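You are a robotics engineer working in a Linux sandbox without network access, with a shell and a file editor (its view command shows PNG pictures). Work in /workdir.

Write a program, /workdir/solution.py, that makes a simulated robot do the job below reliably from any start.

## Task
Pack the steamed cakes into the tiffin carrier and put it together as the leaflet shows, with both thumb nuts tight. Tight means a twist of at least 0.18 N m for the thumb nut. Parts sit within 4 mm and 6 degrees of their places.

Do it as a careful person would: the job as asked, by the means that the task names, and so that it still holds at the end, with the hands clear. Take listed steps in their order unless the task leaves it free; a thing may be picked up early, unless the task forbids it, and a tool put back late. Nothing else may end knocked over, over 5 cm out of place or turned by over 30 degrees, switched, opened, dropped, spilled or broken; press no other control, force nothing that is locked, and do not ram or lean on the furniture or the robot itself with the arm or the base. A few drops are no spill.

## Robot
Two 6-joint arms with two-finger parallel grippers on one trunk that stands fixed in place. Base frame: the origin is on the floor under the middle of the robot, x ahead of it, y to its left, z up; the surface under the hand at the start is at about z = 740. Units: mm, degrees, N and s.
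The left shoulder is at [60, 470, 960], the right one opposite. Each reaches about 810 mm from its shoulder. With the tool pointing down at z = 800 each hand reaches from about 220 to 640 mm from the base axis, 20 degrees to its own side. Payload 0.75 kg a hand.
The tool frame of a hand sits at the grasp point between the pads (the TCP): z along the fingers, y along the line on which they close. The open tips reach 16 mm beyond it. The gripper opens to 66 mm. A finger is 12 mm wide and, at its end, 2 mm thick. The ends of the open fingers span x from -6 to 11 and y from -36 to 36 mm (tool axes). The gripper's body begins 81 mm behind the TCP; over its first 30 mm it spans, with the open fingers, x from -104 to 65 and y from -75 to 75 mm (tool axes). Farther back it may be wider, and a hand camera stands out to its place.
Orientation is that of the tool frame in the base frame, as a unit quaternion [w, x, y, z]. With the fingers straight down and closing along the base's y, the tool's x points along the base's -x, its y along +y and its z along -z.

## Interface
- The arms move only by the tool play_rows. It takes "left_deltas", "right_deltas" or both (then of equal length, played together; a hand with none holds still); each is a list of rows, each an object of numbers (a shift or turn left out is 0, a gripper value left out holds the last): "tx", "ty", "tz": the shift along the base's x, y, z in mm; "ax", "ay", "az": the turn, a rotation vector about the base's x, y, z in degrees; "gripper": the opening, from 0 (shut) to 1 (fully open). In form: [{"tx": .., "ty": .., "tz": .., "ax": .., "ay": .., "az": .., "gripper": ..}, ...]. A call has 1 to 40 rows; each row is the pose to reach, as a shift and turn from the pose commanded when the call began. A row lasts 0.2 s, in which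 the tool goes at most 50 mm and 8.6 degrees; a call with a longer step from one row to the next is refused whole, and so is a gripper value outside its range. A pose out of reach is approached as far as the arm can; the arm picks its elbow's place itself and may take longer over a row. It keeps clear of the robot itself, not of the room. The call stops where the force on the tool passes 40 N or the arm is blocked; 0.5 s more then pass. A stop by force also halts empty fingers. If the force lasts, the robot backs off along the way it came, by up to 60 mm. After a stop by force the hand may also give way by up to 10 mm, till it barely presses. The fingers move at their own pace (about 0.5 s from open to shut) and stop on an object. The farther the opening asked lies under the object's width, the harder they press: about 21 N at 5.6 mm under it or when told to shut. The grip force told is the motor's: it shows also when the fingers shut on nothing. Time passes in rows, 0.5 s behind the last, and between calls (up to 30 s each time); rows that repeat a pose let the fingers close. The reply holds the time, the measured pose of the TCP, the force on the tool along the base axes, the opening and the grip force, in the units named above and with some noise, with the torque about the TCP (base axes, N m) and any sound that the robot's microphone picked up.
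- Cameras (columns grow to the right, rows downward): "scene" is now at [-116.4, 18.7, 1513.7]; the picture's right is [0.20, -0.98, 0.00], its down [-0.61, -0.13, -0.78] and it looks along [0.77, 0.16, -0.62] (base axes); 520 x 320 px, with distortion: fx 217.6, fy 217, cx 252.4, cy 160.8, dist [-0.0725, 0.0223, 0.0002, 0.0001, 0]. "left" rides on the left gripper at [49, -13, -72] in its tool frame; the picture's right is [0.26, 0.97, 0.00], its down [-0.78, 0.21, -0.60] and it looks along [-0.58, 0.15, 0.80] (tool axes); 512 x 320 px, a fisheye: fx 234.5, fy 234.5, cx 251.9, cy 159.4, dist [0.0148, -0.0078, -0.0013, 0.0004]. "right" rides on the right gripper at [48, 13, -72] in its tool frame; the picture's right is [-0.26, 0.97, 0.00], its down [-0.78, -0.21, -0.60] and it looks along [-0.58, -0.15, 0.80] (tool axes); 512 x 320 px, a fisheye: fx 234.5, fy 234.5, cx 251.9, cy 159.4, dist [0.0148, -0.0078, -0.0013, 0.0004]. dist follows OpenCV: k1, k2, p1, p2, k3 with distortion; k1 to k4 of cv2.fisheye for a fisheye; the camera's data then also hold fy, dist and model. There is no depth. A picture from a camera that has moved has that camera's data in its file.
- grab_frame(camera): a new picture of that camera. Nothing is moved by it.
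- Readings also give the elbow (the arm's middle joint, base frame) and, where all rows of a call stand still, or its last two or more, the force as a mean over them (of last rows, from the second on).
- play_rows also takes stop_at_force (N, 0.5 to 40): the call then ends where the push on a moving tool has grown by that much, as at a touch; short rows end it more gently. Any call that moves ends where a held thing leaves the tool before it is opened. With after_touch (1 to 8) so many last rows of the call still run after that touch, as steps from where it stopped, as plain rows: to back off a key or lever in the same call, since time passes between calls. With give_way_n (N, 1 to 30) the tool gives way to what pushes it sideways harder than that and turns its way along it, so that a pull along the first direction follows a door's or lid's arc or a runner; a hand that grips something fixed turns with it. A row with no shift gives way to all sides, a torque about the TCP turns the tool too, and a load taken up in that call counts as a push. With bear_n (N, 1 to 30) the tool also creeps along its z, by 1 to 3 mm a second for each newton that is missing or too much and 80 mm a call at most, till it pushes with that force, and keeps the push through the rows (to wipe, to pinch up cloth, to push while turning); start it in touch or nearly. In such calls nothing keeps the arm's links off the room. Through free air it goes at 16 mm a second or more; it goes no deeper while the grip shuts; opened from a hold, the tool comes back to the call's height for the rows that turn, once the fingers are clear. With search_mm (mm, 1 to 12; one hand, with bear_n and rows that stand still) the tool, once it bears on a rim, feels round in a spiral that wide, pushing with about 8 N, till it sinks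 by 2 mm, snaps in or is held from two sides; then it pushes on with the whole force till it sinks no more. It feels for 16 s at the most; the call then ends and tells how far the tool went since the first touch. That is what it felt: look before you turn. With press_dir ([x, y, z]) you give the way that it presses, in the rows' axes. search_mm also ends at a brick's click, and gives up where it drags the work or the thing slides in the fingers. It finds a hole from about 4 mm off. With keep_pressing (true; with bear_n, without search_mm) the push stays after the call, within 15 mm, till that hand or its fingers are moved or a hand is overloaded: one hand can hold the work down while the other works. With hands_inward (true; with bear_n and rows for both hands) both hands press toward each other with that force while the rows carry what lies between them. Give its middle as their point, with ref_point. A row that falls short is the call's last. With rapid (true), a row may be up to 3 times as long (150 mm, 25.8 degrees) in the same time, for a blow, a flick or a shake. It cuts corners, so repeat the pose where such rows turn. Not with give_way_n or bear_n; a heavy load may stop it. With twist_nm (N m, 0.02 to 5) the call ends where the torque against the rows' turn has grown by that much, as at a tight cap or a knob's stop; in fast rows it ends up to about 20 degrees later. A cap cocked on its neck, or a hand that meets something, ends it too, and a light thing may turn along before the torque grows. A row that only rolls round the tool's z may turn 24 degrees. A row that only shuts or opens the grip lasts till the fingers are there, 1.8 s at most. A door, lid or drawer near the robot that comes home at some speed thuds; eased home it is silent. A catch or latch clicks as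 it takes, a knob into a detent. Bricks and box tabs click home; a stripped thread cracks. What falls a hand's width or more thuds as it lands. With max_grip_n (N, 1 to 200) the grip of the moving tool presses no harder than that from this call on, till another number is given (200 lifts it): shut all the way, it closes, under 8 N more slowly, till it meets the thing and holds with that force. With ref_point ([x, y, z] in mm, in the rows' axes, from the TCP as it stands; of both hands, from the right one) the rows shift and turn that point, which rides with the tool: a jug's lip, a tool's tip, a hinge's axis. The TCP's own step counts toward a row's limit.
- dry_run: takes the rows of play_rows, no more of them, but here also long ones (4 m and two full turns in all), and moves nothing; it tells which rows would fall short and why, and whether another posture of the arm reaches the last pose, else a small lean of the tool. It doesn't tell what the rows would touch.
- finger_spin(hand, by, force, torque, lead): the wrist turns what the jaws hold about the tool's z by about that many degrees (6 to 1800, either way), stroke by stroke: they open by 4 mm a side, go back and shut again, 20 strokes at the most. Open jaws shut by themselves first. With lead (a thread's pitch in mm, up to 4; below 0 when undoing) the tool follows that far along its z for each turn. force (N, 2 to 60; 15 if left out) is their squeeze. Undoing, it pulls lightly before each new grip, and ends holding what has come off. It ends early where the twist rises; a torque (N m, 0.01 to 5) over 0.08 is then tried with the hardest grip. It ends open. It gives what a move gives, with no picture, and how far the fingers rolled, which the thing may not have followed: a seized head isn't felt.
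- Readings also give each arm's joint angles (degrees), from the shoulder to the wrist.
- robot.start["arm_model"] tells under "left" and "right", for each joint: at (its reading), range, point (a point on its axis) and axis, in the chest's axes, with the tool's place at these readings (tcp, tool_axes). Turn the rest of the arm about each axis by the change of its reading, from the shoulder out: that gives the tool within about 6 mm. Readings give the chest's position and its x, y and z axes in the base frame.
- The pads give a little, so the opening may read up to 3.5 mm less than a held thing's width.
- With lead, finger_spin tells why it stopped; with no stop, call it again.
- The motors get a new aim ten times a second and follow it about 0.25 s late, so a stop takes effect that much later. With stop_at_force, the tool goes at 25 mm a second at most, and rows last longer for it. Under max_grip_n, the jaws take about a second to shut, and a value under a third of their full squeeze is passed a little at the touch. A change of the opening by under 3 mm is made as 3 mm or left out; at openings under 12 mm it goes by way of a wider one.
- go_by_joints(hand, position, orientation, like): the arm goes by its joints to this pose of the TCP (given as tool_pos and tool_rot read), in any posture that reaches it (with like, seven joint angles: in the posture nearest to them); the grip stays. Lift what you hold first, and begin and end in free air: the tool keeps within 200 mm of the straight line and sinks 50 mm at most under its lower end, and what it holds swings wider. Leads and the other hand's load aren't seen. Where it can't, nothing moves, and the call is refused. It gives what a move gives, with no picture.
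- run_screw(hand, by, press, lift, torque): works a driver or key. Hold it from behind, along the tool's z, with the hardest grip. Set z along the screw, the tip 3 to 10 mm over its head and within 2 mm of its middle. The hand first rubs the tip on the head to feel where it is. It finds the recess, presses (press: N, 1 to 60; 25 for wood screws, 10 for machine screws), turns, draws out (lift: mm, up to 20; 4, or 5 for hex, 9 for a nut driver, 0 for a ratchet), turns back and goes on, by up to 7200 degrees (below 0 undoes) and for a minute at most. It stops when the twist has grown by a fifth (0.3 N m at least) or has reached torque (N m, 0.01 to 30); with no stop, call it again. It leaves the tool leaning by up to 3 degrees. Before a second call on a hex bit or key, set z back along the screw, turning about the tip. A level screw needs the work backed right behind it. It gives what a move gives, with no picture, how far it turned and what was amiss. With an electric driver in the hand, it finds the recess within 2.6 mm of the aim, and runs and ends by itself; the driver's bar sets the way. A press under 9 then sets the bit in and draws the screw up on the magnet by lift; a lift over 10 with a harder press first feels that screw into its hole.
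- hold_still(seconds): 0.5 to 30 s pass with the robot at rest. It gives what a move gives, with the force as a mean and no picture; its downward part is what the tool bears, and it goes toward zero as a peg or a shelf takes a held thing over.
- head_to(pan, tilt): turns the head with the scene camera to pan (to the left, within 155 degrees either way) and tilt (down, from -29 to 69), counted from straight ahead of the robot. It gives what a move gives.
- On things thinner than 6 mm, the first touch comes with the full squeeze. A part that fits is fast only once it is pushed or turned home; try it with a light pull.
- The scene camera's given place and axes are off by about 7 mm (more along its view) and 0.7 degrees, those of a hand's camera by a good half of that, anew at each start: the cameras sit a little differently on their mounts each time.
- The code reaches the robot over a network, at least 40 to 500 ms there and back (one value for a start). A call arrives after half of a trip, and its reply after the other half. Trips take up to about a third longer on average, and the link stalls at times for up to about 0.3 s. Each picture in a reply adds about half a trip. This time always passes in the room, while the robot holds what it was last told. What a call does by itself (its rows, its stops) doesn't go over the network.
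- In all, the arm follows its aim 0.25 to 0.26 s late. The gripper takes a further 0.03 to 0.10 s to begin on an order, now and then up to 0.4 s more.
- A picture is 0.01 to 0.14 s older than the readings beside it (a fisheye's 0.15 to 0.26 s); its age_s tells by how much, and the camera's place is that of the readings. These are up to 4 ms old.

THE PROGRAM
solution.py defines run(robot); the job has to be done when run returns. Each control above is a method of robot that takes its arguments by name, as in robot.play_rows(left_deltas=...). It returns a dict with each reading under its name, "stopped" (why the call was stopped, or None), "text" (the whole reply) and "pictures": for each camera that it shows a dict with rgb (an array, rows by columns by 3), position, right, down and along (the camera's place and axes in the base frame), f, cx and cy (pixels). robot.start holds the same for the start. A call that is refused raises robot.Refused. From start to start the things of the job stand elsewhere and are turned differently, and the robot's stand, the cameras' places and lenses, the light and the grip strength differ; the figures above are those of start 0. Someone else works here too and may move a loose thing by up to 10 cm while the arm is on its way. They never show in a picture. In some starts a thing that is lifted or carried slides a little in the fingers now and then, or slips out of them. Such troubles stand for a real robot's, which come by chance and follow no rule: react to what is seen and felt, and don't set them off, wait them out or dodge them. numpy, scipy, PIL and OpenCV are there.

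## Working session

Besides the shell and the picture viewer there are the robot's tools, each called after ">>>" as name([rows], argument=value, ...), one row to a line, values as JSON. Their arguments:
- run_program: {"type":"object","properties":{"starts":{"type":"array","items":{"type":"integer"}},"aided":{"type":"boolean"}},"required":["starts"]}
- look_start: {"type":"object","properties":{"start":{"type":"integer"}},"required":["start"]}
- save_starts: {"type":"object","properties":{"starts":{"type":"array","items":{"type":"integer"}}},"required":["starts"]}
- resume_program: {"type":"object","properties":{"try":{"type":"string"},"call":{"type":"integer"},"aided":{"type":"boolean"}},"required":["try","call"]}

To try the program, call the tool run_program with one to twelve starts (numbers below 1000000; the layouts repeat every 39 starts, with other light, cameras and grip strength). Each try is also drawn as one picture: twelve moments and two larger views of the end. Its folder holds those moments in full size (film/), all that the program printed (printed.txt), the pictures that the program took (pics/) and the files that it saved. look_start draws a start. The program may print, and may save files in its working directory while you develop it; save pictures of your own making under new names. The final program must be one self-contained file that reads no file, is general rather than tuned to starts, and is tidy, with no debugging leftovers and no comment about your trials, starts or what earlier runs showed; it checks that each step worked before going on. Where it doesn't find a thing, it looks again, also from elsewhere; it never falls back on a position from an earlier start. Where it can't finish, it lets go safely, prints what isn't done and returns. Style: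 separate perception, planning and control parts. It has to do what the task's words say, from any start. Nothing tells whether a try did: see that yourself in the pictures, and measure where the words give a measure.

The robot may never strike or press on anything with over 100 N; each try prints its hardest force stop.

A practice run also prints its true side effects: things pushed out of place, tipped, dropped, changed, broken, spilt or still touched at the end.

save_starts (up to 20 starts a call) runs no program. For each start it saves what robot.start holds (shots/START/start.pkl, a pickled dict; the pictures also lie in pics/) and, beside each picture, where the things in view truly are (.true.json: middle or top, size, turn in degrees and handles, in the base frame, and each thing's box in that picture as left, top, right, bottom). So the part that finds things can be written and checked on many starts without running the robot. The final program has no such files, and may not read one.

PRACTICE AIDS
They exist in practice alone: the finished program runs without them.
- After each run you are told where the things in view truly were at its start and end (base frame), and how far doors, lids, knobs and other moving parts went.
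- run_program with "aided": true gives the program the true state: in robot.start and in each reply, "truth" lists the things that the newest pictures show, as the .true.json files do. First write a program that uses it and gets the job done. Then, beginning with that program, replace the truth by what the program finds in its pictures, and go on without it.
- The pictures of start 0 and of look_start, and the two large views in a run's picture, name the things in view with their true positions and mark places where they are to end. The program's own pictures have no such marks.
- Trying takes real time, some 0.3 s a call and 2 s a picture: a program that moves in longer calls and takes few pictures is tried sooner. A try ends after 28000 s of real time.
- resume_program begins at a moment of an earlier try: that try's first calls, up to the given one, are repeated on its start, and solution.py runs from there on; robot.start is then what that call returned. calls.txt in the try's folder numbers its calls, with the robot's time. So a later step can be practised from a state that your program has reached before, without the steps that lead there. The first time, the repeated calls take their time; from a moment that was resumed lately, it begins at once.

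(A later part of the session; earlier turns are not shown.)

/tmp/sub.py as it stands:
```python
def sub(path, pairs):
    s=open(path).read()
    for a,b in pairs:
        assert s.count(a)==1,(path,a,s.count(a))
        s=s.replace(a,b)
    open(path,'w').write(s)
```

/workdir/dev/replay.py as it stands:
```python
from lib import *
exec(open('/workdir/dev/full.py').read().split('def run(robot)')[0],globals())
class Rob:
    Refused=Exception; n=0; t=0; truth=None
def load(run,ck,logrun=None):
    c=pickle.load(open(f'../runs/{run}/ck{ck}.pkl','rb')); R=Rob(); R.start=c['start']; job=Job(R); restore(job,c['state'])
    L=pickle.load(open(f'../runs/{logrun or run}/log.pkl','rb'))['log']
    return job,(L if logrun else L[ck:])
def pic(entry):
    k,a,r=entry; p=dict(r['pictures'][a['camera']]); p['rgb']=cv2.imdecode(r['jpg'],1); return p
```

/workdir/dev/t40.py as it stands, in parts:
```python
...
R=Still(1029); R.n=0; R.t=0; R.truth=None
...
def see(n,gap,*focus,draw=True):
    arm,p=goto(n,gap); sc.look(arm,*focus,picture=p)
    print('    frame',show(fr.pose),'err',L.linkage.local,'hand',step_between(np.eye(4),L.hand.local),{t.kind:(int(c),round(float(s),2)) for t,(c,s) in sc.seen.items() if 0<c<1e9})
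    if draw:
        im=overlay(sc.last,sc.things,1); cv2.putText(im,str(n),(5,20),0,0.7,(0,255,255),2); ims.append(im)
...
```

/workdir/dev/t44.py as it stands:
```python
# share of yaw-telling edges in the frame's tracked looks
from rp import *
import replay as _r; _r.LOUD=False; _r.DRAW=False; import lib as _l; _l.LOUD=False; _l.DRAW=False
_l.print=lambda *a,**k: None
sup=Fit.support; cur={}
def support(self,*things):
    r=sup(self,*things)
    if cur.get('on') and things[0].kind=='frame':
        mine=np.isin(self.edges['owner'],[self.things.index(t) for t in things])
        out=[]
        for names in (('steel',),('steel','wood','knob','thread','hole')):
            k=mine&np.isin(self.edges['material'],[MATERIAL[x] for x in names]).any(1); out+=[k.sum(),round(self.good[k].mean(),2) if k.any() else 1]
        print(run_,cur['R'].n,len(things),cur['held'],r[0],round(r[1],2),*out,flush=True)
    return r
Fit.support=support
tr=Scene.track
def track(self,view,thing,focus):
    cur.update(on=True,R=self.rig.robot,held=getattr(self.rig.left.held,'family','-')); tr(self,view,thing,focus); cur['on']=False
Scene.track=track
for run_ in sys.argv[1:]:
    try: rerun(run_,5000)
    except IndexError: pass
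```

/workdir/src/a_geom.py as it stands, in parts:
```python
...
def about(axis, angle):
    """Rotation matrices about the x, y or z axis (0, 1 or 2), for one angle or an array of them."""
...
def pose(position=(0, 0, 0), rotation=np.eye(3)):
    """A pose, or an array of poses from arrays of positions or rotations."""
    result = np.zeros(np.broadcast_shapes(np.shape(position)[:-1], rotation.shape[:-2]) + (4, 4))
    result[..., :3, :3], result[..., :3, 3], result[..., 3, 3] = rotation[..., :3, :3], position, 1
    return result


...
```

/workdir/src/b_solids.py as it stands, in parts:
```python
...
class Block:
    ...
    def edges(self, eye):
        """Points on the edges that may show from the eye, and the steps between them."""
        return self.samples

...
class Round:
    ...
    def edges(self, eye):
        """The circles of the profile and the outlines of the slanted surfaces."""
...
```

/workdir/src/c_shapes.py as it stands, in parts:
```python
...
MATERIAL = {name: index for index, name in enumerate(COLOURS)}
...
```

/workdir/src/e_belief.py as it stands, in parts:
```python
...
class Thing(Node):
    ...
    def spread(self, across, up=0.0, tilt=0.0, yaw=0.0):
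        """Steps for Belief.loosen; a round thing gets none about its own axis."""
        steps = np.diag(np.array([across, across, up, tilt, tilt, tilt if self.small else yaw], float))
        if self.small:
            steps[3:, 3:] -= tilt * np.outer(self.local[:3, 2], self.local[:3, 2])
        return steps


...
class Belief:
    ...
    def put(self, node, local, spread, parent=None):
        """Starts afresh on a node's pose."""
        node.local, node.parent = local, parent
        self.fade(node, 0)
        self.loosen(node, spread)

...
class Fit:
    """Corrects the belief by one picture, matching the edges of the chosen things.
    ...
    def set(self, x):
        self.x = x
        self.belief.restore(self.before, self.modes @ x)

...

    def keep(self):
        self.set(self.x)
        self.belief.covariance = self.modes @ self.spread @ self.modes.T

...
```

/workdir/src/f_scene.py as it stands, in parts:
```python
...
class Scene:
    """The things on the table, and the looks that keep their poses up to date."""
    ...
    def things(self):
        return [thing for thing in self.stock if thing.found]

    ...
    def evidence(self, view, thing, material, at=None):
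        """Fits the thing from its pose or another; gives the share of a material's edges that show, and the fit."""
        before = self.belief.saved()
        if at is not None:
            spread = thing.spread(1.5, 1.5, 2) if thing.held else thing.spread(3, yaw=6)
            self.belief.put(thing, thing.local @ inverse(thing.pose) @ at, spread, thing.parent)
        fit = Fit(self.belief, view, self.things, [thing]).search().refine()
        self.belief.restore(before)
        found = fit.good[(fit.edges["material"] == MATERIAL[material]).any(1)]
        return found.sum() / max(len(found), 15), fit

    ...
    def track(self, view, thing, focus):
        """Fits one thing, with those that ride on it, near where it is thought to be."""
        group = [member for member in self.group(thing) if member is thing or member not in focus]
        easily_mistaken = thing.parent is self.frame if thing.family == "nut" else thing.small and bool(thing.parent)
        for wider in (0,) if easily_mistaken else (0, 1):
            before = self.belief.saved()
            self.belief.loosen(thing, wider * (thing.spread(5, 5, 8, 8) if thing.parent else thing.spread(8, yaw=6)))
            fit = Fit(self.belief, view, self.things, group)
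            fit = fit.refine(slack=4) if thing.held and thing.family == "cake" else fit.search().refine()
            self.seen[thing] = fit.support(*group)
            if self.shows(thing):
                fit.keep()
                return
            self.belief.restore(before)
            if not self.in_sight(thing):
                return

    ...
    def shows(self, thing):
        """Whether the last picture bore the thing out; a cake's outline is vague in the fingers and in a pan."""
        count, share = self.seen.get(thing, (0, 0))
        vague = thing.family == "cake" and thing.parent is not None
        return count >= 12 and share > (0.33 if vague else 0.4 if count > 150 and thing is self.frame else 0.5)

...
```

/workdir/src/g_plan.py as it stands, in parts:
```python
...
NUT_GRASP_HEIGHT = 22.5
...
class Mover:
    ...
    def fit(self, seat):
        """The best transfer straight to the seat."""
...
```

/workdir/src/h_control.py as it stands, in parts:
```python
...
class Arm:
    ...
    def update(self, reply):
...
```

```bash
cd /workdir; cat src/h_control.py; cat src/c_shapes.py; cat dev/rs.sh dev/mkck.py; ls runs | tail -30
```

```text
# ======================================================================================
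# Control
# ======================================================================================


class Trouble(Exception):
    """A step did not work out, and may be tried again."""


class Hopeless(Exception):
    """A step cannot be done: a thing is not to be found, or time is up."""


def row(step):
    return dict(zip(("tx", "ty", "tz", "ax", "ay", "az"), map(float, step)))


class Arm:
    """One arm: its estimated true pose, and moves that make up for the sag and friction of its joints."""

    SOFTNESS = np.array([0.0, 0.174, 0.16, 0.96, 0.96, 0.0])    # how far each joint sags under the arm's weight
    FRICTION = np.array([0.25, 0.0, 0.12, 0.13, 0.15, 0.22])    # how far it trails its aim
    DRAG = np.array([0.0, 0.58, 0.42, 0.0, 0.0, 0.0])           # how much more, as a share of its sag
    DRIFT = np.array([0.8, 0.8, 0.8, 0.15, 0.15, 0.15])         # what the joints' errors do not explain
    FULL_GAP = 66.0

    def __init__(self, rig, name):
        self.rig, self.name, belief, start = rig, name, rig.belief, rig.robot.start
        self.chain = Chain(np.add(start["chest position"], start["arm_model"][name]["point"][1]))
        usual = pose(self.chain.shoulder * [1, 0.4, 0] + [350, 0, 850], DOWN)
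        errors = np.linalg.solve(self.chain.jacobian(self.chain.joints(usual)), np.diag([4, 4, 3, 3, 3, 3]))
        self.linkage = belief.add(Linkage(self.chain), errors)
        self.hand = belief.add(Node(np.eye(4), self.linkage), self.DRIFT)
        self.gap, self.held = self.FULL_GAP, None
        self.update(start)
        self.aim = self.linkage.joints      # where the joints would rest without friction
        self.told_mount = inverse(self.linkage.read) @ camera_pose(start["pictures"][name])
        self.camera = belief.add(Node(self.told_mount, self.hand), [3, 3, 3.5, 0.2, 0.2, 0.2])

    @property
    def pose(self):
        return self.hand.pose

    def update(self, reply):
        joints = np.delete(reply[self.name + "_joint angles"], 2)
        w, *xyz = reply[self.name + "_tool_rot"]
        if self.linkage.joints is not None:
            share = np.exp(-norm((joints - self.linkage.joints) / [40, 40, 60, 80, 80, 200]))
            self.rig.belief.relax(self.hand, np.eye(4), self.DRIFT, share)
        self.linkage.joints = joints
        self.linkage.read = pose(reply[self.name + "_tool_pos"], Rotation.from_quat([*xyz, w]).as_matrix())
        self.gap = reply[self.name + "_finger_gap"]

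    def joints_for(self, poses):
        """The joint readings at which the tool truly has these poses."""
        return self.chain.joints(np.asarray(poses) @ inverse(self.hand.local)) - self.linkage.local

    def sag(self, joints):
        """How far the arm's weight bends each joint."""
        _, elbow, wrist, tcp = self.chain.links(joints[..., None, :] + np.vstack([np.zeros(6), 0.1 * np.eye(6)]))
        height = (0.27 * elbow + 0.67 * wrist + 0.06 * tcp)[..., 2]
        return self.SOFTNESS * (height[..., :1] - height[..., 1:]) / 0.1

    def command(self, joints):
        """The pose to be commanded for the joints to rest at these readings."""
        return self.chain.tool(joints - self.sag(joints))

    def play(self, rows, **options):
        """Plays rows; tells why they were not played to their end, if so."""
        reply = self.rig.call("play_rows", **{self.name + "_deltas": rows}, **options)
        stopped = reply["stopped"] or ("out of reach" if "hand out of reach" in reply["text"] else None)
        if stopped:
            self.aim = self.linkage.joints
        return stopped

    def subdivided(self, aims):
        """The aims with more put in between, so that no step is too long for a row."""
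        shifts, turns = step_sizes(self.command(aims))
        parts = (np.maximum(shifts / 48, turns / 8.3) + 1).astype(int)
        if parts.max() == 1:
            return aims
        return self.subdivided(np.vstack([aims[0]] + [np.linspace(a, b, count + 1)[1:]
                                                      for a, b, count in zip(aims, aims[1:], parts)]))

    def follow(self, poses, gap=None, free=True):
        """Goes through the poses, one a row, pushing each joint a little ahead the way it moves.

        After a move through free air, the next one makes up for a part of what this one fell short.
        """
        joints = np.unwrap(np.vstack([self.linkage.joints, self.joints_for(poses)]), period=360, axis=0)
        friction = self.FRICTION + self.DRAG * np.abs(self.sag(joints))
        push = np.tile(self.aim - joints[0], (len(joints), 1))
        for k in range(1, len(joints)):
            push[k] = np.clip(push[k - 1] + 8 * (joints[k] - joints[k - 1]), -friction[k], friction[k])
        aims = self.subdivided(np.vstack([joints + push, joints[-1] + push[-1], joints[-1]]))
        commands = self.command(aims)
        origin, rows = commands[0], []
        for index in range(1, len(aims)):
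            step = step_between(origin, commands[index])
            rows.append(row(step) if gap is None else {**row(step), "gripper": gap / self.FULL_GAP})
            if len(rows) == 40 or norm(step[3:]) > 160 or index == len(aims) - 1:
                stopped = self.play(rows)
                if stopped:
                    raise Trouble(f"the {self.name} arm was stopped: {stopped}")
                self.aim, origin, rows = aims[index], commands[index], []
        self.aim = self.aim + 0.4 * free * (self.linkage.joints - self.aim)

    def move(self, target, pace=1.0, free=True):
        """Goes straight to a nearby pose."""
        self.follow(glide(self.pose, target, pace), free=free)

    def stir(self, target, radius):
        """Creeps to a nearby pose in small level circles, so that a hole that meets a rod's end slips over it."""
        step = step_between(self.pose, target)
        rows = np.arange(1, 4 * norm(step[:3]) + 2)
        radii = radius * np.minimum(np.minimum(rows, rows[-1] - rows) / 6, 1)
        line = np.array([moved(self.pose, share * step) for share in rows / rows[-1]])
        self.follow(shifted(line, radii[:, None] * heading(60 * rows)), free=False)

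    def miss(self, target):
        """How far the tool is from a pose, in mm, with the height counting less and a degree as 1.5 mm."""
        return norm(step_between(self.pose, target) * [1, 1, 0.3, 0.7, 0.7, 1.5])

    def settle(self, target, within, tries=2):
        """Goes to a nearby pose, and corrects what is amiss until it is that near."""
        for _ in range(tries):
            if self.miss(target) > within:
                self.move(target, 0.4)

    def roll(self, angle, step=23, **options):
        """Turns the last joint alone, clockwise for a tool that points down; tells why it stopped early, if it did."""
        count = int(abs(angle) // step) + 1
        turns = np.outer(np.arange(1, count + 1) * angle / count, self.command(self.aim)[:3, 2])
        self.aim = self.aim + angle * self.chain.sign * np.eye(6)[5]
        return self.play([row(np.r_[0, 0, 0, vector]) for vector in turns], **options)

    def grip(self, gap, force=200):
        self.play([{"gripper": gap / self.FULL_GAP}] * 2, max_grip_n=force)


class Rig:
    """The robot, with the belief about its arms kept up to date."""

    def __init__(self, robot):
        self.robot, self.belief, self.time = robot, Belief(), 0.0
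        self.left, self.right = self.arms = Arm(self, "left"), Arm(self, "right")
        self.troubles = Trouble, robot.Refused

    def other(self, arm):
        return self.right if arm is self.left else self.left

    def call(self, control, **arguments):
        reply = getattr(self.robot, control)(**arguments)
        self.time = reply["time_s"]
        for arm in self.arms:
            arm.update(reply)
        return reply

    def picture(self, name):
        return self.robot.grab_frame(camera=name)["pictures"][name]


# Red, green and blue beside a work board of grey 80, and how much the brightness varies.
COLOURS = {
    "unknown": (150, 150, 150, 0.5), "robot": (35, 35, 35, 0.3),
    "board": (80, 80, 80, 0.1), "board side": (35, 35, 35, 0.4), "table": (156, 129, 99, 0.1),
    "wood": (143, 101, 68, 0.15), "wood side": (56, 38, 26, 0.2),
    "knob": (134, 96, 67, 0.1), "knob side": (100, 69, 44, 0.15),
    "steel": (169, 169, 167, 0.2), "steel side": (30, 30, 30, 0.6), "hole": (50, 50, 48, 0.5),
    "rod": (80, 68, 58, 0.4), "thread": (171, 173, 169, 0.15),
    "rim": (100, 110, 125, 0.25), "rim side": (28, 33, 50, 0.4), "enamel": (150, 146, 131, 0.15),
    "cover": (192, 193, 189, 0.15), "cover side": (125, 120, 105, 0.2),
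    "ring": (175, 148, 80, 0.2), "ring side": (76, 65, 38, 0.2),
    "brass": (165, 131, 48, 0.25), "brass side": (48, 35, 9, 0.25), "tipped brass": (120, 90, 24, 0.5),
    "cup": (106, 102, 93, 0.15), "tipped cup": (170, 166, 156, 0.25),
    "green pan": (28, 68, 45, 0.15), "yellow pan": (112, 92, 34, 0.15), "pink pan": (116, 72, 77, 0.15),
    "green cake": (122, 168, 87, 0.1), "brown cake": (94, 66, 51, 0.1), "pink cake": (183, 135, 151, 0.1)}
MATERIAL = {name: index for index, name in enumerate(COLOURS)}

TABLE_Z, BOARD_Z, BOARD_HALF = 740.0, 749.0, np.array([420.0, 160.0])
NOMINAL_YAW = -90.0                             # the board's x runs to the robot's right, its y away from it
SPAN = 76.0                                     # from the carrier's middle to each rod and lug hole
BASE_TOP, ROD_TOP, PLATE = 16.0, 187.0, 4.0     # PLATE: thickness of lugs, cover, feet and pan floors
PAN_HEIGHT, PAN_WALL, SEAT = 50.0, 61.4, 27.0   # radius of the wall's middle; offset of the ring seats
THREAD_END, CAKE_HEIGHT = 171.0, 38.0
NUT_HEIGHT, COLLAR = 15.0, 4.0                  # the narrow collar is the lowest part of a nut
SIDES = (-1, 1)
PANS = ("green pan", "yellow pan", "pink pan")          # from the bottom up, as on the leaflet
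CAKES = ("green cake", "brown cake", "pink cake")       # two in each of those pans
LEVELS = dict(zip(PANS + ("cover", "handle", "nut"), BASE_TOP + np.cumsum([0] + 3 * [PAN_HEIGHT] + 2 * [PLATE])))


def lugs(inner, top, materials=("steel side", "steel")):
    plates = [box((s * inner, s * 87), (-11, 11), (top - PLATE, top - 0.1), *materials) for s in SIDES]
    return plates + [Round([(4.2, top, "hole"), (0, top, None)], s * SPAN) for s in SIDES]


def pan_solids(colour):
    body = Round([(0, 0, colour), (61.6, 0, colour), (63.3, 47.4, "rim side"), (63.3, PAN_HEIGHT, "rim"),
                  (59.5, PAN_HEIGHT, "enamel"), (59.5, PLATE, "enamel"), (0, PLATE, None)])
    ring = [(23.6, PLATE, "ring side"), (23.6, 11, "ring"), (20, 11, "ring side"), (20, PLATE, None)]
    return [body] + [Round(ring, s * SEAT) for s in SIDES] + lugs(62.6, PAN_HEIGHT)


def handle_solids(*steel):
    section = [(s * y, z) for s in SIDES for y, z in ((6.6, 44), (8.9, 46.3), (8.9, 55.7), (6.6, 58))]
    legs = [box((s * 35.5, s * 37.5), (-7.8, 7.8), (3, 46), "unknown") for s in SIDES]
    return [Block([(s * 38, y, z) for s in SIDES for y, z in section], "knob")] + lugs(35.2, PLATE, steel) + legs


def cake_solids(colour, cup="cup", less=0.0):
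    dome = [(radius - less, z, colour) for radius, z in ((21.7, 25.2), (20.3, 32.6), (16.7, 36.6))]
    return [Round([(0, 0, "cup"), (17.4, 0, cup), (20.9 - less / 2, 22.7, colour), *dome, (0, CAKE_HEIGHT, None)])]


def nut_solids(face, side):
    return [Round([(0, 0, "hole"), (3, 0, face), (6.7, 0, side), (6.7, COLLAR, face), (12.8, COLLAR, side),
                   (12.8, NUT_HEIGHT, face), (3, NUT_HEIGHT, "hole"), (0, NUT_HEIGHT, None)])]


def gripper_solids(gap):
    """The two fingers, three pieces each, in the tool frame."""
    blade = [(8.4, -0.3, 16), (-1.6, -0.3, 16), (8.4, 0.5, 16), (-1.6, 0.5, 16), (-8.4, 9.3, -11.3),
             (19.9, 16.8, -32.8), (-6.7, 0.9, 1), (23.1, 20.5, -49.4), (23.1, 5.1, -49.4),
             (-25.1, 18.5, -57.2), (-25.1, 5.7, -57.2)]
    knuckle = [(17.9 + 10.1 * x, y, -51 + 10.1 * z) for x, z, _ in heading(np.arange(0, 360, 30)) for y in (6.9, 22.5)]
    root = list(itertools.product((-18.6, 21.2), (6.8, 22), (-85, -60.7)))
    return [Block((np.array(piece) + [0, gap / 2, 0]) * [1, s, 1], "robot")
            for s in SIDES for piece in (blade, knuckle, root)]


SOLIDS = {
    "board": [box((-420, 420), (-160, 160), (-9, 0), "board side", "board")],
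    "table": [box((-640, 640), (-205, 330), (-40, -9), "table")],
    "frame": [box((-94.3, 94.3), (-66.8, 66.8), (0, BASE_TOP - 0.6), "wood side", "wood")] + [
        Round([(2.8, BASE_TOP, "rod"), (2.8, THREAD_END, "thread"), (2.7, 186, "thread"), (2, ROD_TOP, "thread"),
               (0, ROD_TOP, None)], s * SPAN) for s in SIDES],
    "cover": [Round([(0, 0, "cover"), (63.5, 0, "cover side"), (63.5, PLATE, "cover"), (10.3, PLATE, "knob side"),
                     (10.3, 22, "knob"), (0, 22, None)])] + lugs(62.6, PLATE),
    "handle": handle_solids("steel side", "steel"),
    "nut": nut_solids("brass", "brass side"),
    **{kind: pan_solids(kind) for kind in PANS},
    **{kind: cake_solids(kind) for kind in CAKES}}

# Tipped over, things catch the light on other faces.
TIPPED_SOLIDS = {"nut": nut_solids("tipped brass", "tipped brass"), "handle": handle_solids("unknown"),
                 **{kind: cake_solids(kind, "tipped cup") for kind in CAKES}}
# From as near as the fingers, a cake's notches show and make it slimmer.
HELD_SOLIDS = {kind: cake_solids(kind, less=1.3) for kind in CAKES}
SKINS = {kind: skin_of(solids, 3) for kind, solids in SOLIDS.items() if kind not in ("board", "table")}
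#!/bin/bash
# rs.sh run_dir call [experiment.py] : builds a solution that resumes from a checkpoint
cd /workdir; python3 -c "
import base64,zlib
print('RESUME='+repr(base64.b64encode(zlib.compress(open('runs/$1/ck$2.pkl','rb').read()))))" > /tmp/resume.py
dev/mk.sh dev/debug.py /tmp/resume.py dev/full.py $3
from rp import *
import re
src=open('/workdir/dev/full.py').read(); exec(src[src.index('def snapshot'):src.index('def restore')])
run_,upto,ck=sys.argv[1],int(sys.argv[2]),int(sys.argv[3])
job,R=rerun(run_,upto,ck)
c=pickle.load(open(f'/workdir/runs/{run_}/ck{ck}.pkl','rb'))
c['n']=upto; c['state']=snapshot(job)
pickle.dump(c,open(f'/workdir/runs/{run_}/ck{upto}.pkl','wb')); print(R.asked[0],[t.kind for t in job.scene.missing])
030_start219
030_start223
030_start225
030_start229
030_start232
031_start236
031_start237
031_start243
031_start247
031_start251
031_start254
031_start257
031_start260
031_start265
031_start269
031_start270
031_start272
032_start270
033_start1018
033_start1019
033_start1020
033_start1021
033_start1022
033_start1023
033_start1024
033_start1025
033_start1026
033_start1027
033_start1028
033_start1029
```

```bash
cd /workdir/dev; pkill -f t44.py; cat > t46.py <<'E'
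from t40 import *
sup=Fit.support; cur={}
def support(self,*things):
    r=sup(self,*things)
    if things and things[0].kind=='frame' and cur.get('on'):
        mine=np.isin(self.edges['owner'],[self.things.index(t) for t in things]); out=[]
        for names in (('steel',),('steel','wood','knob','thread','hole')):
            k=mine&np.isin(self.edges['material'],[MATERIAL[x] for x in names]).any(1); out+=[k.sum(),round(self.good[k].mean(),2) if k.any() else 1]
        print('   STAT',R.n,r[0],round(r[1],2),*out,flush=True)
    return r
Fit.support=support
tr=Scene.track
def track(self,view,thing,focus):
    cur.update(on=True); tr(self,view,thing,focus); cur['on']=False
Scene.track=track
for n in (427,429,452,473,495,517,538,543): see(n,33,fr,draw=n>530)
for n,g in ((548,46),(550,46),(559,46),(561,46),(564,46),(566,46),(568,46),(570,46),(574,25),(576,25),(581,33),(583,46),(586,46),(592,25),(594,25),(599,33),(602,46),(609,25),(612,25),(617,33),(619,46),(624,25)): see(n,g,draw=n in(561,564,594,599,619,624)); print('astray',sc.astray)
b.put(nuts[1],pose((0,0,NUT_GRASP_HEIGHT),about(0,180)),nuts[1].spread(1.2,1.2,2,2),L.hand); nuts[1].found=True
for n in (626,628,630,636): see(n,25,fr,nuts[1])
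E
head -20 lib.py; time OMP_NUM_THREADS=1 python3 t46.py 2>&1 | cut -c1-260 | grep -E "STAT|astray|look"
```

```text
import sys,pickle,json,glob,os
for f in sorted(glob.glob('/workdir/src/*.py'))+['/workdir/dev/debug.py']: exec(compile(open(f).read(),f,'exec'),globals())
def layout(s):
    return sum([json.load(open(f'/workdir/shots/{s}/pics/000_{c}.true.json'))['things'] for c in('scene','left','right')],[])
class Still:
    Refused=Exception
    def __init__(s,n): s.start=pickle.load(open(f'/workdir/shots/{n}/start.pkl','rb')); s.start['truth']=layout(n)
def sheet(ims,cols,name='/workdir/v/a.png'):
    ims=list(ims)
    while len(ims)%cols: ims.append(ims[0]*0)
    cv2.imwrite(name,np.vstack([np.hstack(ims[i:i+cols]) for i in range(0,len(ims),cols)]))
  [0] t=0 look 5.8s 
  [0] t=0 look 0.4s 
  [3] t=0 look 1.8s 
  [6] t=0 look 0.6s 
  [8] t=0 look 1.0s BAD [('nut', 22, 0.0)]
  [11] t=0 look 0.2s 
  [13] t=0 look 0.7s BAD [('green cake', 49, 0.37), ('pink cake', 62, 0.37), ('nut', 27, 0.15)]
  [16] t=0 look 0.6s BAD [('green cake', 50, 0.36)]
  [18] t=0 look 0.4s BAD [('nut', 16, 0.19)]
  [21] t=0 look 0.4s 
  [23] t=0 look 0.5s BAD [('nut', 28, 0.0)]
  [26] t=0 look 0.2s 
  [28] t=0 look 0.6s 
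   STAT 427 739 0.5 184 0.59 393 0.49
  [427] t=0 look 0.5s frame 739 0.50 ; 
   STAT 429 904 0.55 300 0.62 537 0.59
  [429] t=0 look 0.5s frame 904 0.55 ; 
   STAT 452 873 0.64 193 0.74 360 0.66
  [452] t=0 look 0.4s frame 873 0.64 ; 
   STAT 473 875 0.63 210 0.73 378 0.67
  [473] t=0 look 0.4s frame 875 0.63 ; 
   STAT 495 832 0.62 201 0.72 360 0.66
  [495] t=0 look 0.4s frame 832 0.62 ; 
   STAT 517 845 0.58 195 0.67 361 0.61
  [517] t=0 look 0.4s frame 845 0.58 ; 
   STAT 538 841 0.63 226 0.71 376 0.67
  [538] t=0 look 0.4s frame 841 0.63 ; 
   STAT 543 914 0.62 310 0.65 553 0.65
  [543] t=0 look 0.4s frame 914 0.62 ; 
  [548] t=0 look 0.2s BAD [('green pan', 48, 0.23)]
astray False
  [550] t=0 look 1.7s BAD [('frame', 87, 0.0), ('green pan', 113, 0.05), ('yellow pan', 48, 0.1)]
astray True
  [559] t=0 look 0.7s BAD [('frame', 173, 0.05), ('green pan', 61, 0.05)]
astray True
  [561] t=0 look 0.9s BAD [('frame', 67, 0.0), ('cover', 144, 0.26), ('green pan', 90, 0.02), ('yellow pan', 82, 0.02), ('pink pan', 31, 0.13), ('handle', 237, 0.13), ('nut', 52, 0.13)]
astray True
  [564] t=0 look 1.0s BAD [('frame', 65, 0.14), ('cover', 125, 0.06), ('green pan', 19, 0.0), ('yellow pan', 44, 0.11), ('pink pan', 94, 0.03), ('handle', 307, 0.29)]
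astray True
  [566] t=0 look 1.0s BAD [('frame', 61, 0.13), ('cover', 160, 0.09), ('green pan', 17, 0.0), ('yellow pan', 35, 0.06), ('pink pan', 62, 0.08), ('handle', 307, 0.29)]
astray True
  [568] t=0 look 0.9s BAD [('frame', 60, 0.13), ('cover', 134, 0.11), ('green pan', 20, 0.0), ('yellow pan', 33, 0.09), ('pink pan', 65, 0.06), ('handle', 304, 0.25)]
astray True
  [570] t=0 look 0.4s BAD [('frame', 105, 0.0), ('green pan', 63, 0.02)]
astray True
  [574] t=0 look 0.2s BAD [('frame', 67, 0.0)]
astray True
  [576] t=0 look 0.2s BAD [('frame', 139, 0.12), ('green pan', 28, 0.14)]
astray True
  [581] t=0 look 0.2s BAD [('frame', 144, 0.07), ('green pan', 40, 0.33)]
astray True
  [583] t=0 look 0.4s BAD [('frame', 186, 0.08), ('green pan', 82, 0.2)]
astray True
  [586] t=0 look 0.6s BAD [('frame', 91, 0.19)]
astray True
  [592] t=0 look 0.6s BAD [('frame', 141, 0.13), ('green pan', 63, 0.44)]
astray True
  [594] t=0 look 0.6s BAD [('frame', 143, 0.24), ('cover', 31, 0.13), ('yellow pan', 70, 0.43), ('pink pan', 64, 0.2)]
astray True
  [599] t=0 look 0.6s BAD [('frame', 213, 0.09), ('cover', 37, 0.3), ('green pan', 74, 0.26), ('pink pan', 58, 0.31), ('handle', 86, 0.17)]
astray True
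  [602] t=0 look 0.1s 
astray True
  [609] t=0 look 0.1s 
astray True
  [612] t=0 look 0.1s BAD [('frame', 37, 0.08)]
astray True
  [617] t=0 look 0.1s BAD [('frame', 17, 0.06)]
astray True
  [619] t=0 look 0.5s BAD [('board', 346, 0.3), ('frame', 133, 0.14), ('green pan', 127, 0.24), ('yellow pan', 25, 0.08)]
astray True
  [624] t=0 look 0.3s BAD [('frame', 111, 0.04), ('green pan', 37, 0.24)]
astray True
   STAT 626 262 0.05 121 0.0 189 0.0
   STAT 626 241 0.44 120 0.19 157 0.18
  [626] t=0 look 0.8s frame 241 0.44 ; nut 59 0.75 ; 
   STAT 628 243 0.46 107 0.29 164 0.27
  [628] t=0 look 0.3s frame 243 0.46 ; nut 60 0.82 ; 
   STAT 630 221 0.52 89 0.26 129 0.23
  [630] t=0 look 0.3s frame 221 0.52 ; nut 59 0.80 ; 
   STAT 636 220 0.52 90 0.26 126 0.24
  [636] t=0 look 0.3s frame 220 0.52 ; nut 59 0.69 ; 
real	0m33.708s
user	0m33.237s
sys	0m0.422s
```

```bash
cd /workdir; cat /tmp/t44a.txt /tmp/t44b.txt | awk '$9>50' | sort -k10,10n | head -8; cat /tmp/sub.py
python3 - <<'E'
import sys; sys.path.insert(0,'/tmp')
from sub import sub
sub('/workdir/src/e_belief.py',[('''    def keep(self):
        self.set(self.x)''','''    def found_along(self, *materials):
        """For each edge point that borders on one of these materials, whether it was found."""
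        return self.good[np.isin(self.edges["material"], [MATERIAL[name] for name in materials]).any(1)]

    def keep(self):
        self.set(self.x)''')])
sub('/workdir/src/f_scene.py',[('''        found = fit.good[(fit.edges["material"] == MATERIAL[material]).any(1)]
''','''        found = fit.found_along(material)
'''),('''            self.seen[thing] = fit.support(*group)
            if self.shows(thing):
''','''            self.seen[thing] = fit.support(*group)
            cornered = fit.found_along("steel", "wood", "knob", "thread", "hole")
            if thing is self.frame and len(cornered) > 60 and cornered.mean() < 0.33:
                self.seen[thing] = self.seen[thing][0], cornered.mean()     # the round rims suit any turn
            if self.shows(thing):
''')])
E
cd dev; OMP_NUM_THREADS=1 python3 t46.py 2>&1 | cut -c1-260 | grep -E "STAT|look|FOUND" | tail -14
```

```text
031_start260 481 13 nut 217 0.61 101 0.3 157 0.47
031_start257 705 13 - 253 0.67 82 0.3 143 0.5
031_start236 687 13 - 160 0.74 41 0.39 69 0.52
031_start236 592 13 - 152 0.79 28 0.32 60 0.53
031_start236 652 13 - 213 0.68 82 0.49 116 0.53
031_start260 483 13 nut 204 0.68 95 0.4 136 0.53
031_start260 488 13 nut 192 0.72 79 0.48 109 0.53
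031_start236 682 13 - 195 0.72 81 0.52 108 0.55
def sub(path, pairs):
    s=open(path).read()
    for a,b in pairs:
        assert s.count(a)==1,(path,a,s.count(a))
        s=s.replace(a,b)
    open(path,'w').write(s)
  [619] t=0 look 0.5s BAD [('board', 346, 0.3), ('frame', 133, 0.14), ('green pan', 127, 0.24), ('yellow pan', 25, 0.08)]
  [624] t=0 look 0.3s BAD [('frame', 111, 0.04), ('green pan', 37, 0.24)]
   STAT 626 262 0.05 121 0.0 189 0.0
   STAT 626 241 0.44 120 0.19 157 0.18
  [626] t=0 look 5.2s frame 241 0.18 ; nut 59 0.76 ; 
   STAT 628 426 0.09 187 0.1 333 0.09
   STAT 628 238 0.39 96 0.14 162 0.16
  [628] t=0 look 4.1s frame 238 0.16 ; nut 60 0.82 ; 
   STAT 630 388 0.12 149 0.15 264 0.12
   STAT 630 234 0.39 90 0.09 138 0.1
  [630] t=0 look 5.7s frame 234 0.10 ; nut 59 0.83 ; 
   STAT 636 419 0.1 170 0.13 310 0.11
   STAT 636 478 0.15 120 0.2 357 0.17
  [636] t=0 look 4.1s frame 478 0.17 ; nut 59 0.69 ; 
```

```bash
cd /workdir/dev; cat fake.py; cat t42.py; cat t45.py; head -50 /tmp/t42a.txt | cut -c1-250
```

```text
# offline test of the planner with a kinematic robot and perfect perception
from lib import *
import lib, traceback
lib.DRAW=False
class Fake:
    class Refused(Exception): pass
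    def __init__(s,n):
        s.start=Still(n).start; s.t=0; s.n=0; s.truth=None; s.reply={}
        s.chain={k:Chain(np.add(s.start['chest position'],s.start['arm_model'][k]['point'][1])) for k in('left','right')}
        s.at={k:s.chain[k].tool(np.delete(s.start[k+'_joint angles'],2)) for k in s.chain}; s.gap={k:66 for k in s.chain}
    def answer(s):
        r=dict(stopped=None,time_s=s.t,text='')
        for k in s.chain:
            q=s.chain[k].joints(s.at[k]); q=q+s.arms[k].sag(q+s.arms[k].sag(q)); at=s.chain[k].tool(q); x=Rotation.from_matrix(at[:3,:3]).as_quat()
            r.update({k+'_joint angles':np.insert(q,2,0),k+'_tool_pos':at[:3,3],k+'_tool_rot':[x[3],*x[:3]],k+'_finger_gap':s.gap[k]})
        return r
    def play_rows(s,left_deltas=None,right_deltas=None,**o):
        k='left' if left_deltas else 'right'; rows=left_deltas or right_deltas; a=prev=s.at[k]; s.n+=1
        assert 0<len(rows)<=40
        for r in rows:
            p=moved(a,np.array([r.get(x,0) for x in('tx','ty','tz','ax','ay','az')])); d=step_between(prev,p)
            roll=norm(d[:3])<1e-6 and abs(abs(unit(d[3:])@p[:3,2])-1)<1e-4
            if norm(d[:3])>50 or norm(d[3:])>(24 if roll else 8.6): raise s.Refused(f'step {d}')
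            q=s.chain[k].joints(p)
            if s.chain[k].slack(q).min()<-4: log('    SLACK',k,q)
            prev=p
            if 'gripper' in r: s.gap[k]=r['gripper']*66 or s.width
        s.at[k]=prev; s.t+=.2*len(rows)+.8
        return s.answer()
def setup(n):
    R=Fake(n); job=Job(R); sc=job.scene; used=[]; R.arms={a.name:a for a in job.rig.arms}; R.at={k:a.command(a.aim) for k,a in R.arms.items()}
    for t in sc.stock:
        if t.kind=='table': continue
        x=next(x for x in layout(n) if KIND(x['name'])==t.kind and x['centre'] not in used); used.append(x['centre'])
        c=np.array(x['centre'],float)
        if t.kind=='board': at=flat_pose(c[0],c[1],749,x['yaw'])
        else:
            rot=about(2,x['yaw'])
            if x['tilt']>5 and t.small:
                l=apply(inverse(sc.board.pose),c); k=np.argmax(np.abs(l[:2])-BOARD_HALF); out=sc.board.pose[:3,k]*np.sign(l[k])
                rot=turn(np.cross(UP,out)*x['tilt'])
            at=pose(c,rot)@pose((0,0,-SKINS[t.kind][:,2].max()/2))
            if x['tilt']<=5: at[2,3]=sc.ground(at[:3,3])
        if t.family==os.environ.get('FLIP') and x['tilt']<=5: at=at@pose((0,0,SKINS[t.kind][:,2].max()),about(1,180))
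        job.rig.belief.put(t,at,np.zeros(6)); sc.accept(t)
    job.find_things=lambda: job.hands.survey()
    def look(arm,*f,**k): R.t+=.8; sc.seen={t:(100,1) for t in f}; return True
    sc.look=look; sc.inspect=look
    tk=job.hands.take
    def take(arm,thing,*a): g=GRIPS[thing.family]; R.width=(g.least+g.most)/2; return tk(arm,thing,*a)
    job.hands.take=take
    def down(self): self.nut.local=self.seat.local; log('   stroke',self.arm.linkage.joints)
    Nutting.run_down=Nutting.tighten=down
    return R,job
if __name__=='__main__':
    lib.print=lambda *a,**k: __import__('builtins').print(*a,**k) if lib.LOUD or k else None
    args=[a for a in sys.argv[1:] if a!='-v']; lib.LOUD='-v' in sys.argv
    for n in map(int,args) if args else range(39):
        t0=time.time(); R,job=setup(n); HIST.clear()
        try:
            for words,step in job.steps(): log(words); step()
            job.finish(); res='ok'
        except Trouble as e: res=f'FAIL {words}: {e}'
        print(n,res,f'robot {R.t:.0f}s cpu {time.time()-t0:.0f}s',' '.join(HIST),flush=True)
# rooms at takes and drops over the layouts
from fake import *
import lib
lib.print=lambda *a,**k: __import__('builtins').print(*a,**k) if lib.LOUD or k else None
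def rooms(sc,arm,thing,at,gap):
    return Space(sc,thing).room(arm,np.array([at, at @ pose((0, 0, -22)), at @ BACK_OFF, raised(at, LIFT)]),gap).min()
for n in map(int,sys.argv[1:]):
    t0=time.time(); R,job=setup(n); HIST.clear(); tk=job.hands.take; notes=[]
    def take(arm,thing,grasp,opening):
        r=rooms(job.scene,arm,thing,steady_pose(thing)@grasp,opening)
        if r<5: notes.append(f'{thing.kind}@{thing.place[:2].round()}/{arm.name[0]}:{r:.1f}')
        return tk(arm,thing,grasp,opening)
    job.hands.take=take
    try:
        for words,step in job.steps(): step()
        res='ok'
    except Trouble as e: res=f'FAIL {words}: {e}'
    print(n,res,f'robot {R.t:.0f}s cpu {time.time()-t0:.0f}s',show(job.scene.frame.pose),'|',*notes,'|',' '.join(HIST),flush=True)
    c=dict(saved=job.rig.belief.saved()[0]); pickle.dump(job.scene.frame.pose,open(f'/tmp/site{n}.pkl','wb'))
# recovery over a map of nut places behind the finished carrier
from t43 import *
import lib
lib.print=lambda *a,**k: None
for x,y,yaw in eval(sys.argv[1]):
    print('site',x,y,yaw)
    for px in (x+85,x+105,x+125):
      if px>632: continue
      for py in range(y+100,y-161,-52):
        if 598<px<618: px2=595
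        else: px2=px
        R,job,T=built(flat_pose(x,y,749,yaw)); sc=job.scene; t=T['nut']; P=job.planner
        job.rig.belief.put(t,pose((px2,py,sc.ground([px2,py,0]))),np.zeros(6)); t0=time.time()
        c0=Mover(Space(sc,t),job.rig.left,t,P.rng).take_costs.min(); hid=P.shade(t,sc.frame.pose)
        site,_,_=P.site([],t); dt=time.time()-t0
        g=P.haul_grasp(sc.frame,site); room=Space(sc).room(job.rig.left,(sc.frame.pose@g)[None],40) if g is not None else None
        d=step_between(sc.frame.pose,site); job.rig.belief.put(sc.frame,site,np.zeros(6))
        c1=Mover(Space(sc,t),job.rig.left,t,P.rng).take_costs.min()
        reach=norm(apply(site,[(s*SPAN,0,0) for s in SIDES])[:,:2]-[60,470],axis=1)
        print(f'  nut {px2},{py} cost {c0:.0f} shade {hid:.1f} move {d[[0,1,5]]} -> {c1:.0f} reach {reach} lug room {room} {dt:.1f}s',flush=True)
15 ok robot 880s cpu 45s [500. 260. 749.] yaw -90.0 tilt 0.0 | nut@[603. 113.]/l:3.2 | haul(0,75,0) reach525 gc/l:6 gc/r:10 yp/r:7 bc/l:4 bc/r:7 pc/l:4 pc/l:7 nut/l:10
0 ok robot 871s cpu 31s [565. 395. 749.] yaw -90.0 tilt 0.0 | nut@[329. 102.]/l:4.0 | haul(15,210,0) reach527 gc/l:6 gc/r:11 yp/r:10 bc/r:10 pc/l:7 nut/l:7
2 ok robot 846s cpu 32s [530. 310. 749.] yaw -90.0 tilt 0.0 | | haul(30,225,0) reach526 gc/r:9 yp/r:7 bc/l:5 bc/r:7 pc/l:4 pc/r:7 nut/l:7
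4 ok robot 805s cpu 45s [521. 301. 749.] yaw -89.0 tilt 0.0 | | haul(-30,15,0) reach523 gc/r:10 bc/l:5 bc/r:10 nut/l:7 nut/l:7
6 ok robot 890s cpu 34s [526. 230. 749.] yaw -120.0 tilt 0.0 | | han/l:6 haul(-75,30,-30) reach533 gc/r:16 yp/r:35 bc/r:13 pc/l:7 nut/l:9
8 ok robot 923s cpu 24s [573.4 358.4 749. ] yaw -104.1 tilt 0.0 | yellow pan@[565. -45.]/l:3.9 pink cake@[495. 465.]/l:4.9 | pc/l:6 haul(30,330,0) pp/l:7 haul(-60,-60,-15) reach533 gc/r:10 yp/r:22 bc/l:5 bc/r:8 pc/r:9
10 ok robot 824s cpu 25s [534. 320. 749.] yaw -90.0 tilt 0.0 | | haul(30,180,0) reach525 gc/r:8 yp/r:8 bc/r:6 pc/r:6 nut/l:7
12 ok robot 796s cpu 32s [554. 366. 749.] yaw -90.0 tilt 0.0 | | haul(0,135,0) reach526 gc/r:10 bc/l:4 bc/r:9 pc/l:7 nut/l:7
14 ok robot 777s cpu 49s [500. 285. 749.] yaw -90.0 tilt 0.0 | | reach512 gc/l:6 gc/r:8 bc/r:7 pc/l:4 nut/l:7
16 ok robot 919s cpu 31s [495. 253. 749.] yaw -93.0 tilt 0.0 | | pp/l:7 han/l:8 haul(-105,120,0) reach521 gc/r:11 yp/r:13 bc/r:9 pc/l:4 pc/r:9 nut/l:9
18 ok robot 862s cpu 31s [535.  324.5 749. ] yaw -90.0 tilt 0.0 | | haul(-15,240,0) reach524 gc/r:9 yp/r:11 bc/l:7 bc/r:8 pc/r:8 nut/l:9 nut/l:7
20 ok robot 871s cpu 19s [567.  354.5 749. ] yaw 86.0 tilt 0.0 | | gp/l:11 haul(-15,240,-15) reach537 gc/r:11 yp/r:9 bc/r:9 pc/r:9
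22 ok robot 854s cpu 24s [571.2 401.1 749. ] yaw -88.0 tilt 0.0 | | pp/l:9 haul(-30,240,0) reach534 gc/r:12 yp/r:31 bc/r:11 pc/r:11 nut/l:7
24 ok robot 849s cpu 38s [510. 250. 749.] yaw -90.0 tilt 0.0 | | han/l:6 haul(-90,15,0) reach539 gc/r:15 bc/r:13 pc/r:10 nut/l:12 nut/l:9
26 ok robot 871s cpu 25s [574. 335. 749.] yaw -106.0 tilt 0.0 | | haul(15,195,-15) reach539 gc/r:10 yp/r:10 bc/l:7 bc/r:10 pc/r:9 nut/l:7
28 ok robot 829s cpu 52s [548. 349. 749.] yaw -90.0 tilt 0.0 | | haul(0,135,0) reach526 gc/l:6 gc/r:12 bc/r:11 nut/l:36 nut/l:10
30 ok robot 890s cpu 75s [500. 260. 749.] yaw -90.0 tilt 0.0 | | haul(0,75,0) reach525 gc/l:8 gc/r:11 yp/r:8 bc/r:8 pc/r:8 nut/l:36 nut/l:11 nut/l:7
32 ok robot 880s cpu 45s [565. 369. 749.] yaw -91.0 tilt 0.0 | | haul(0,225,0) reach534 gc/r:9 yp/r:11 bc/r:7 pc/l:5 pc/r:7 nut/l:7 nut/l:7
34 ok robot 938s cpu 78s [480. 200. 749.] yaw -105.0 tilt 0.0 | | han/l:6 nut/l:8 haul(-120,15,-15) reach527 gc/r:14 yp/r:41 bc/r:14 pc/l:5 pc/r:13 nut/l:9 nut/l:8
36 ok robot 860s cpu 37s [484. 210. 749.] yaw 42.0 tilt 0.0 | | han/l:6 haul(-30,150,30) reach524 gc/r:9 yp/r:8 bc/l:4 bc/r:8 pc/r:7
38 ok robot 883s cpu 23s [535. 310. 749.] yaw -90.0 tilt 0.0 | | haul(-15,225,0) reach530 gc/r:9 yp/r:9 bc/l:5 bc/r:7 pc/l:5 pc/r:17 nut/l:7
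```

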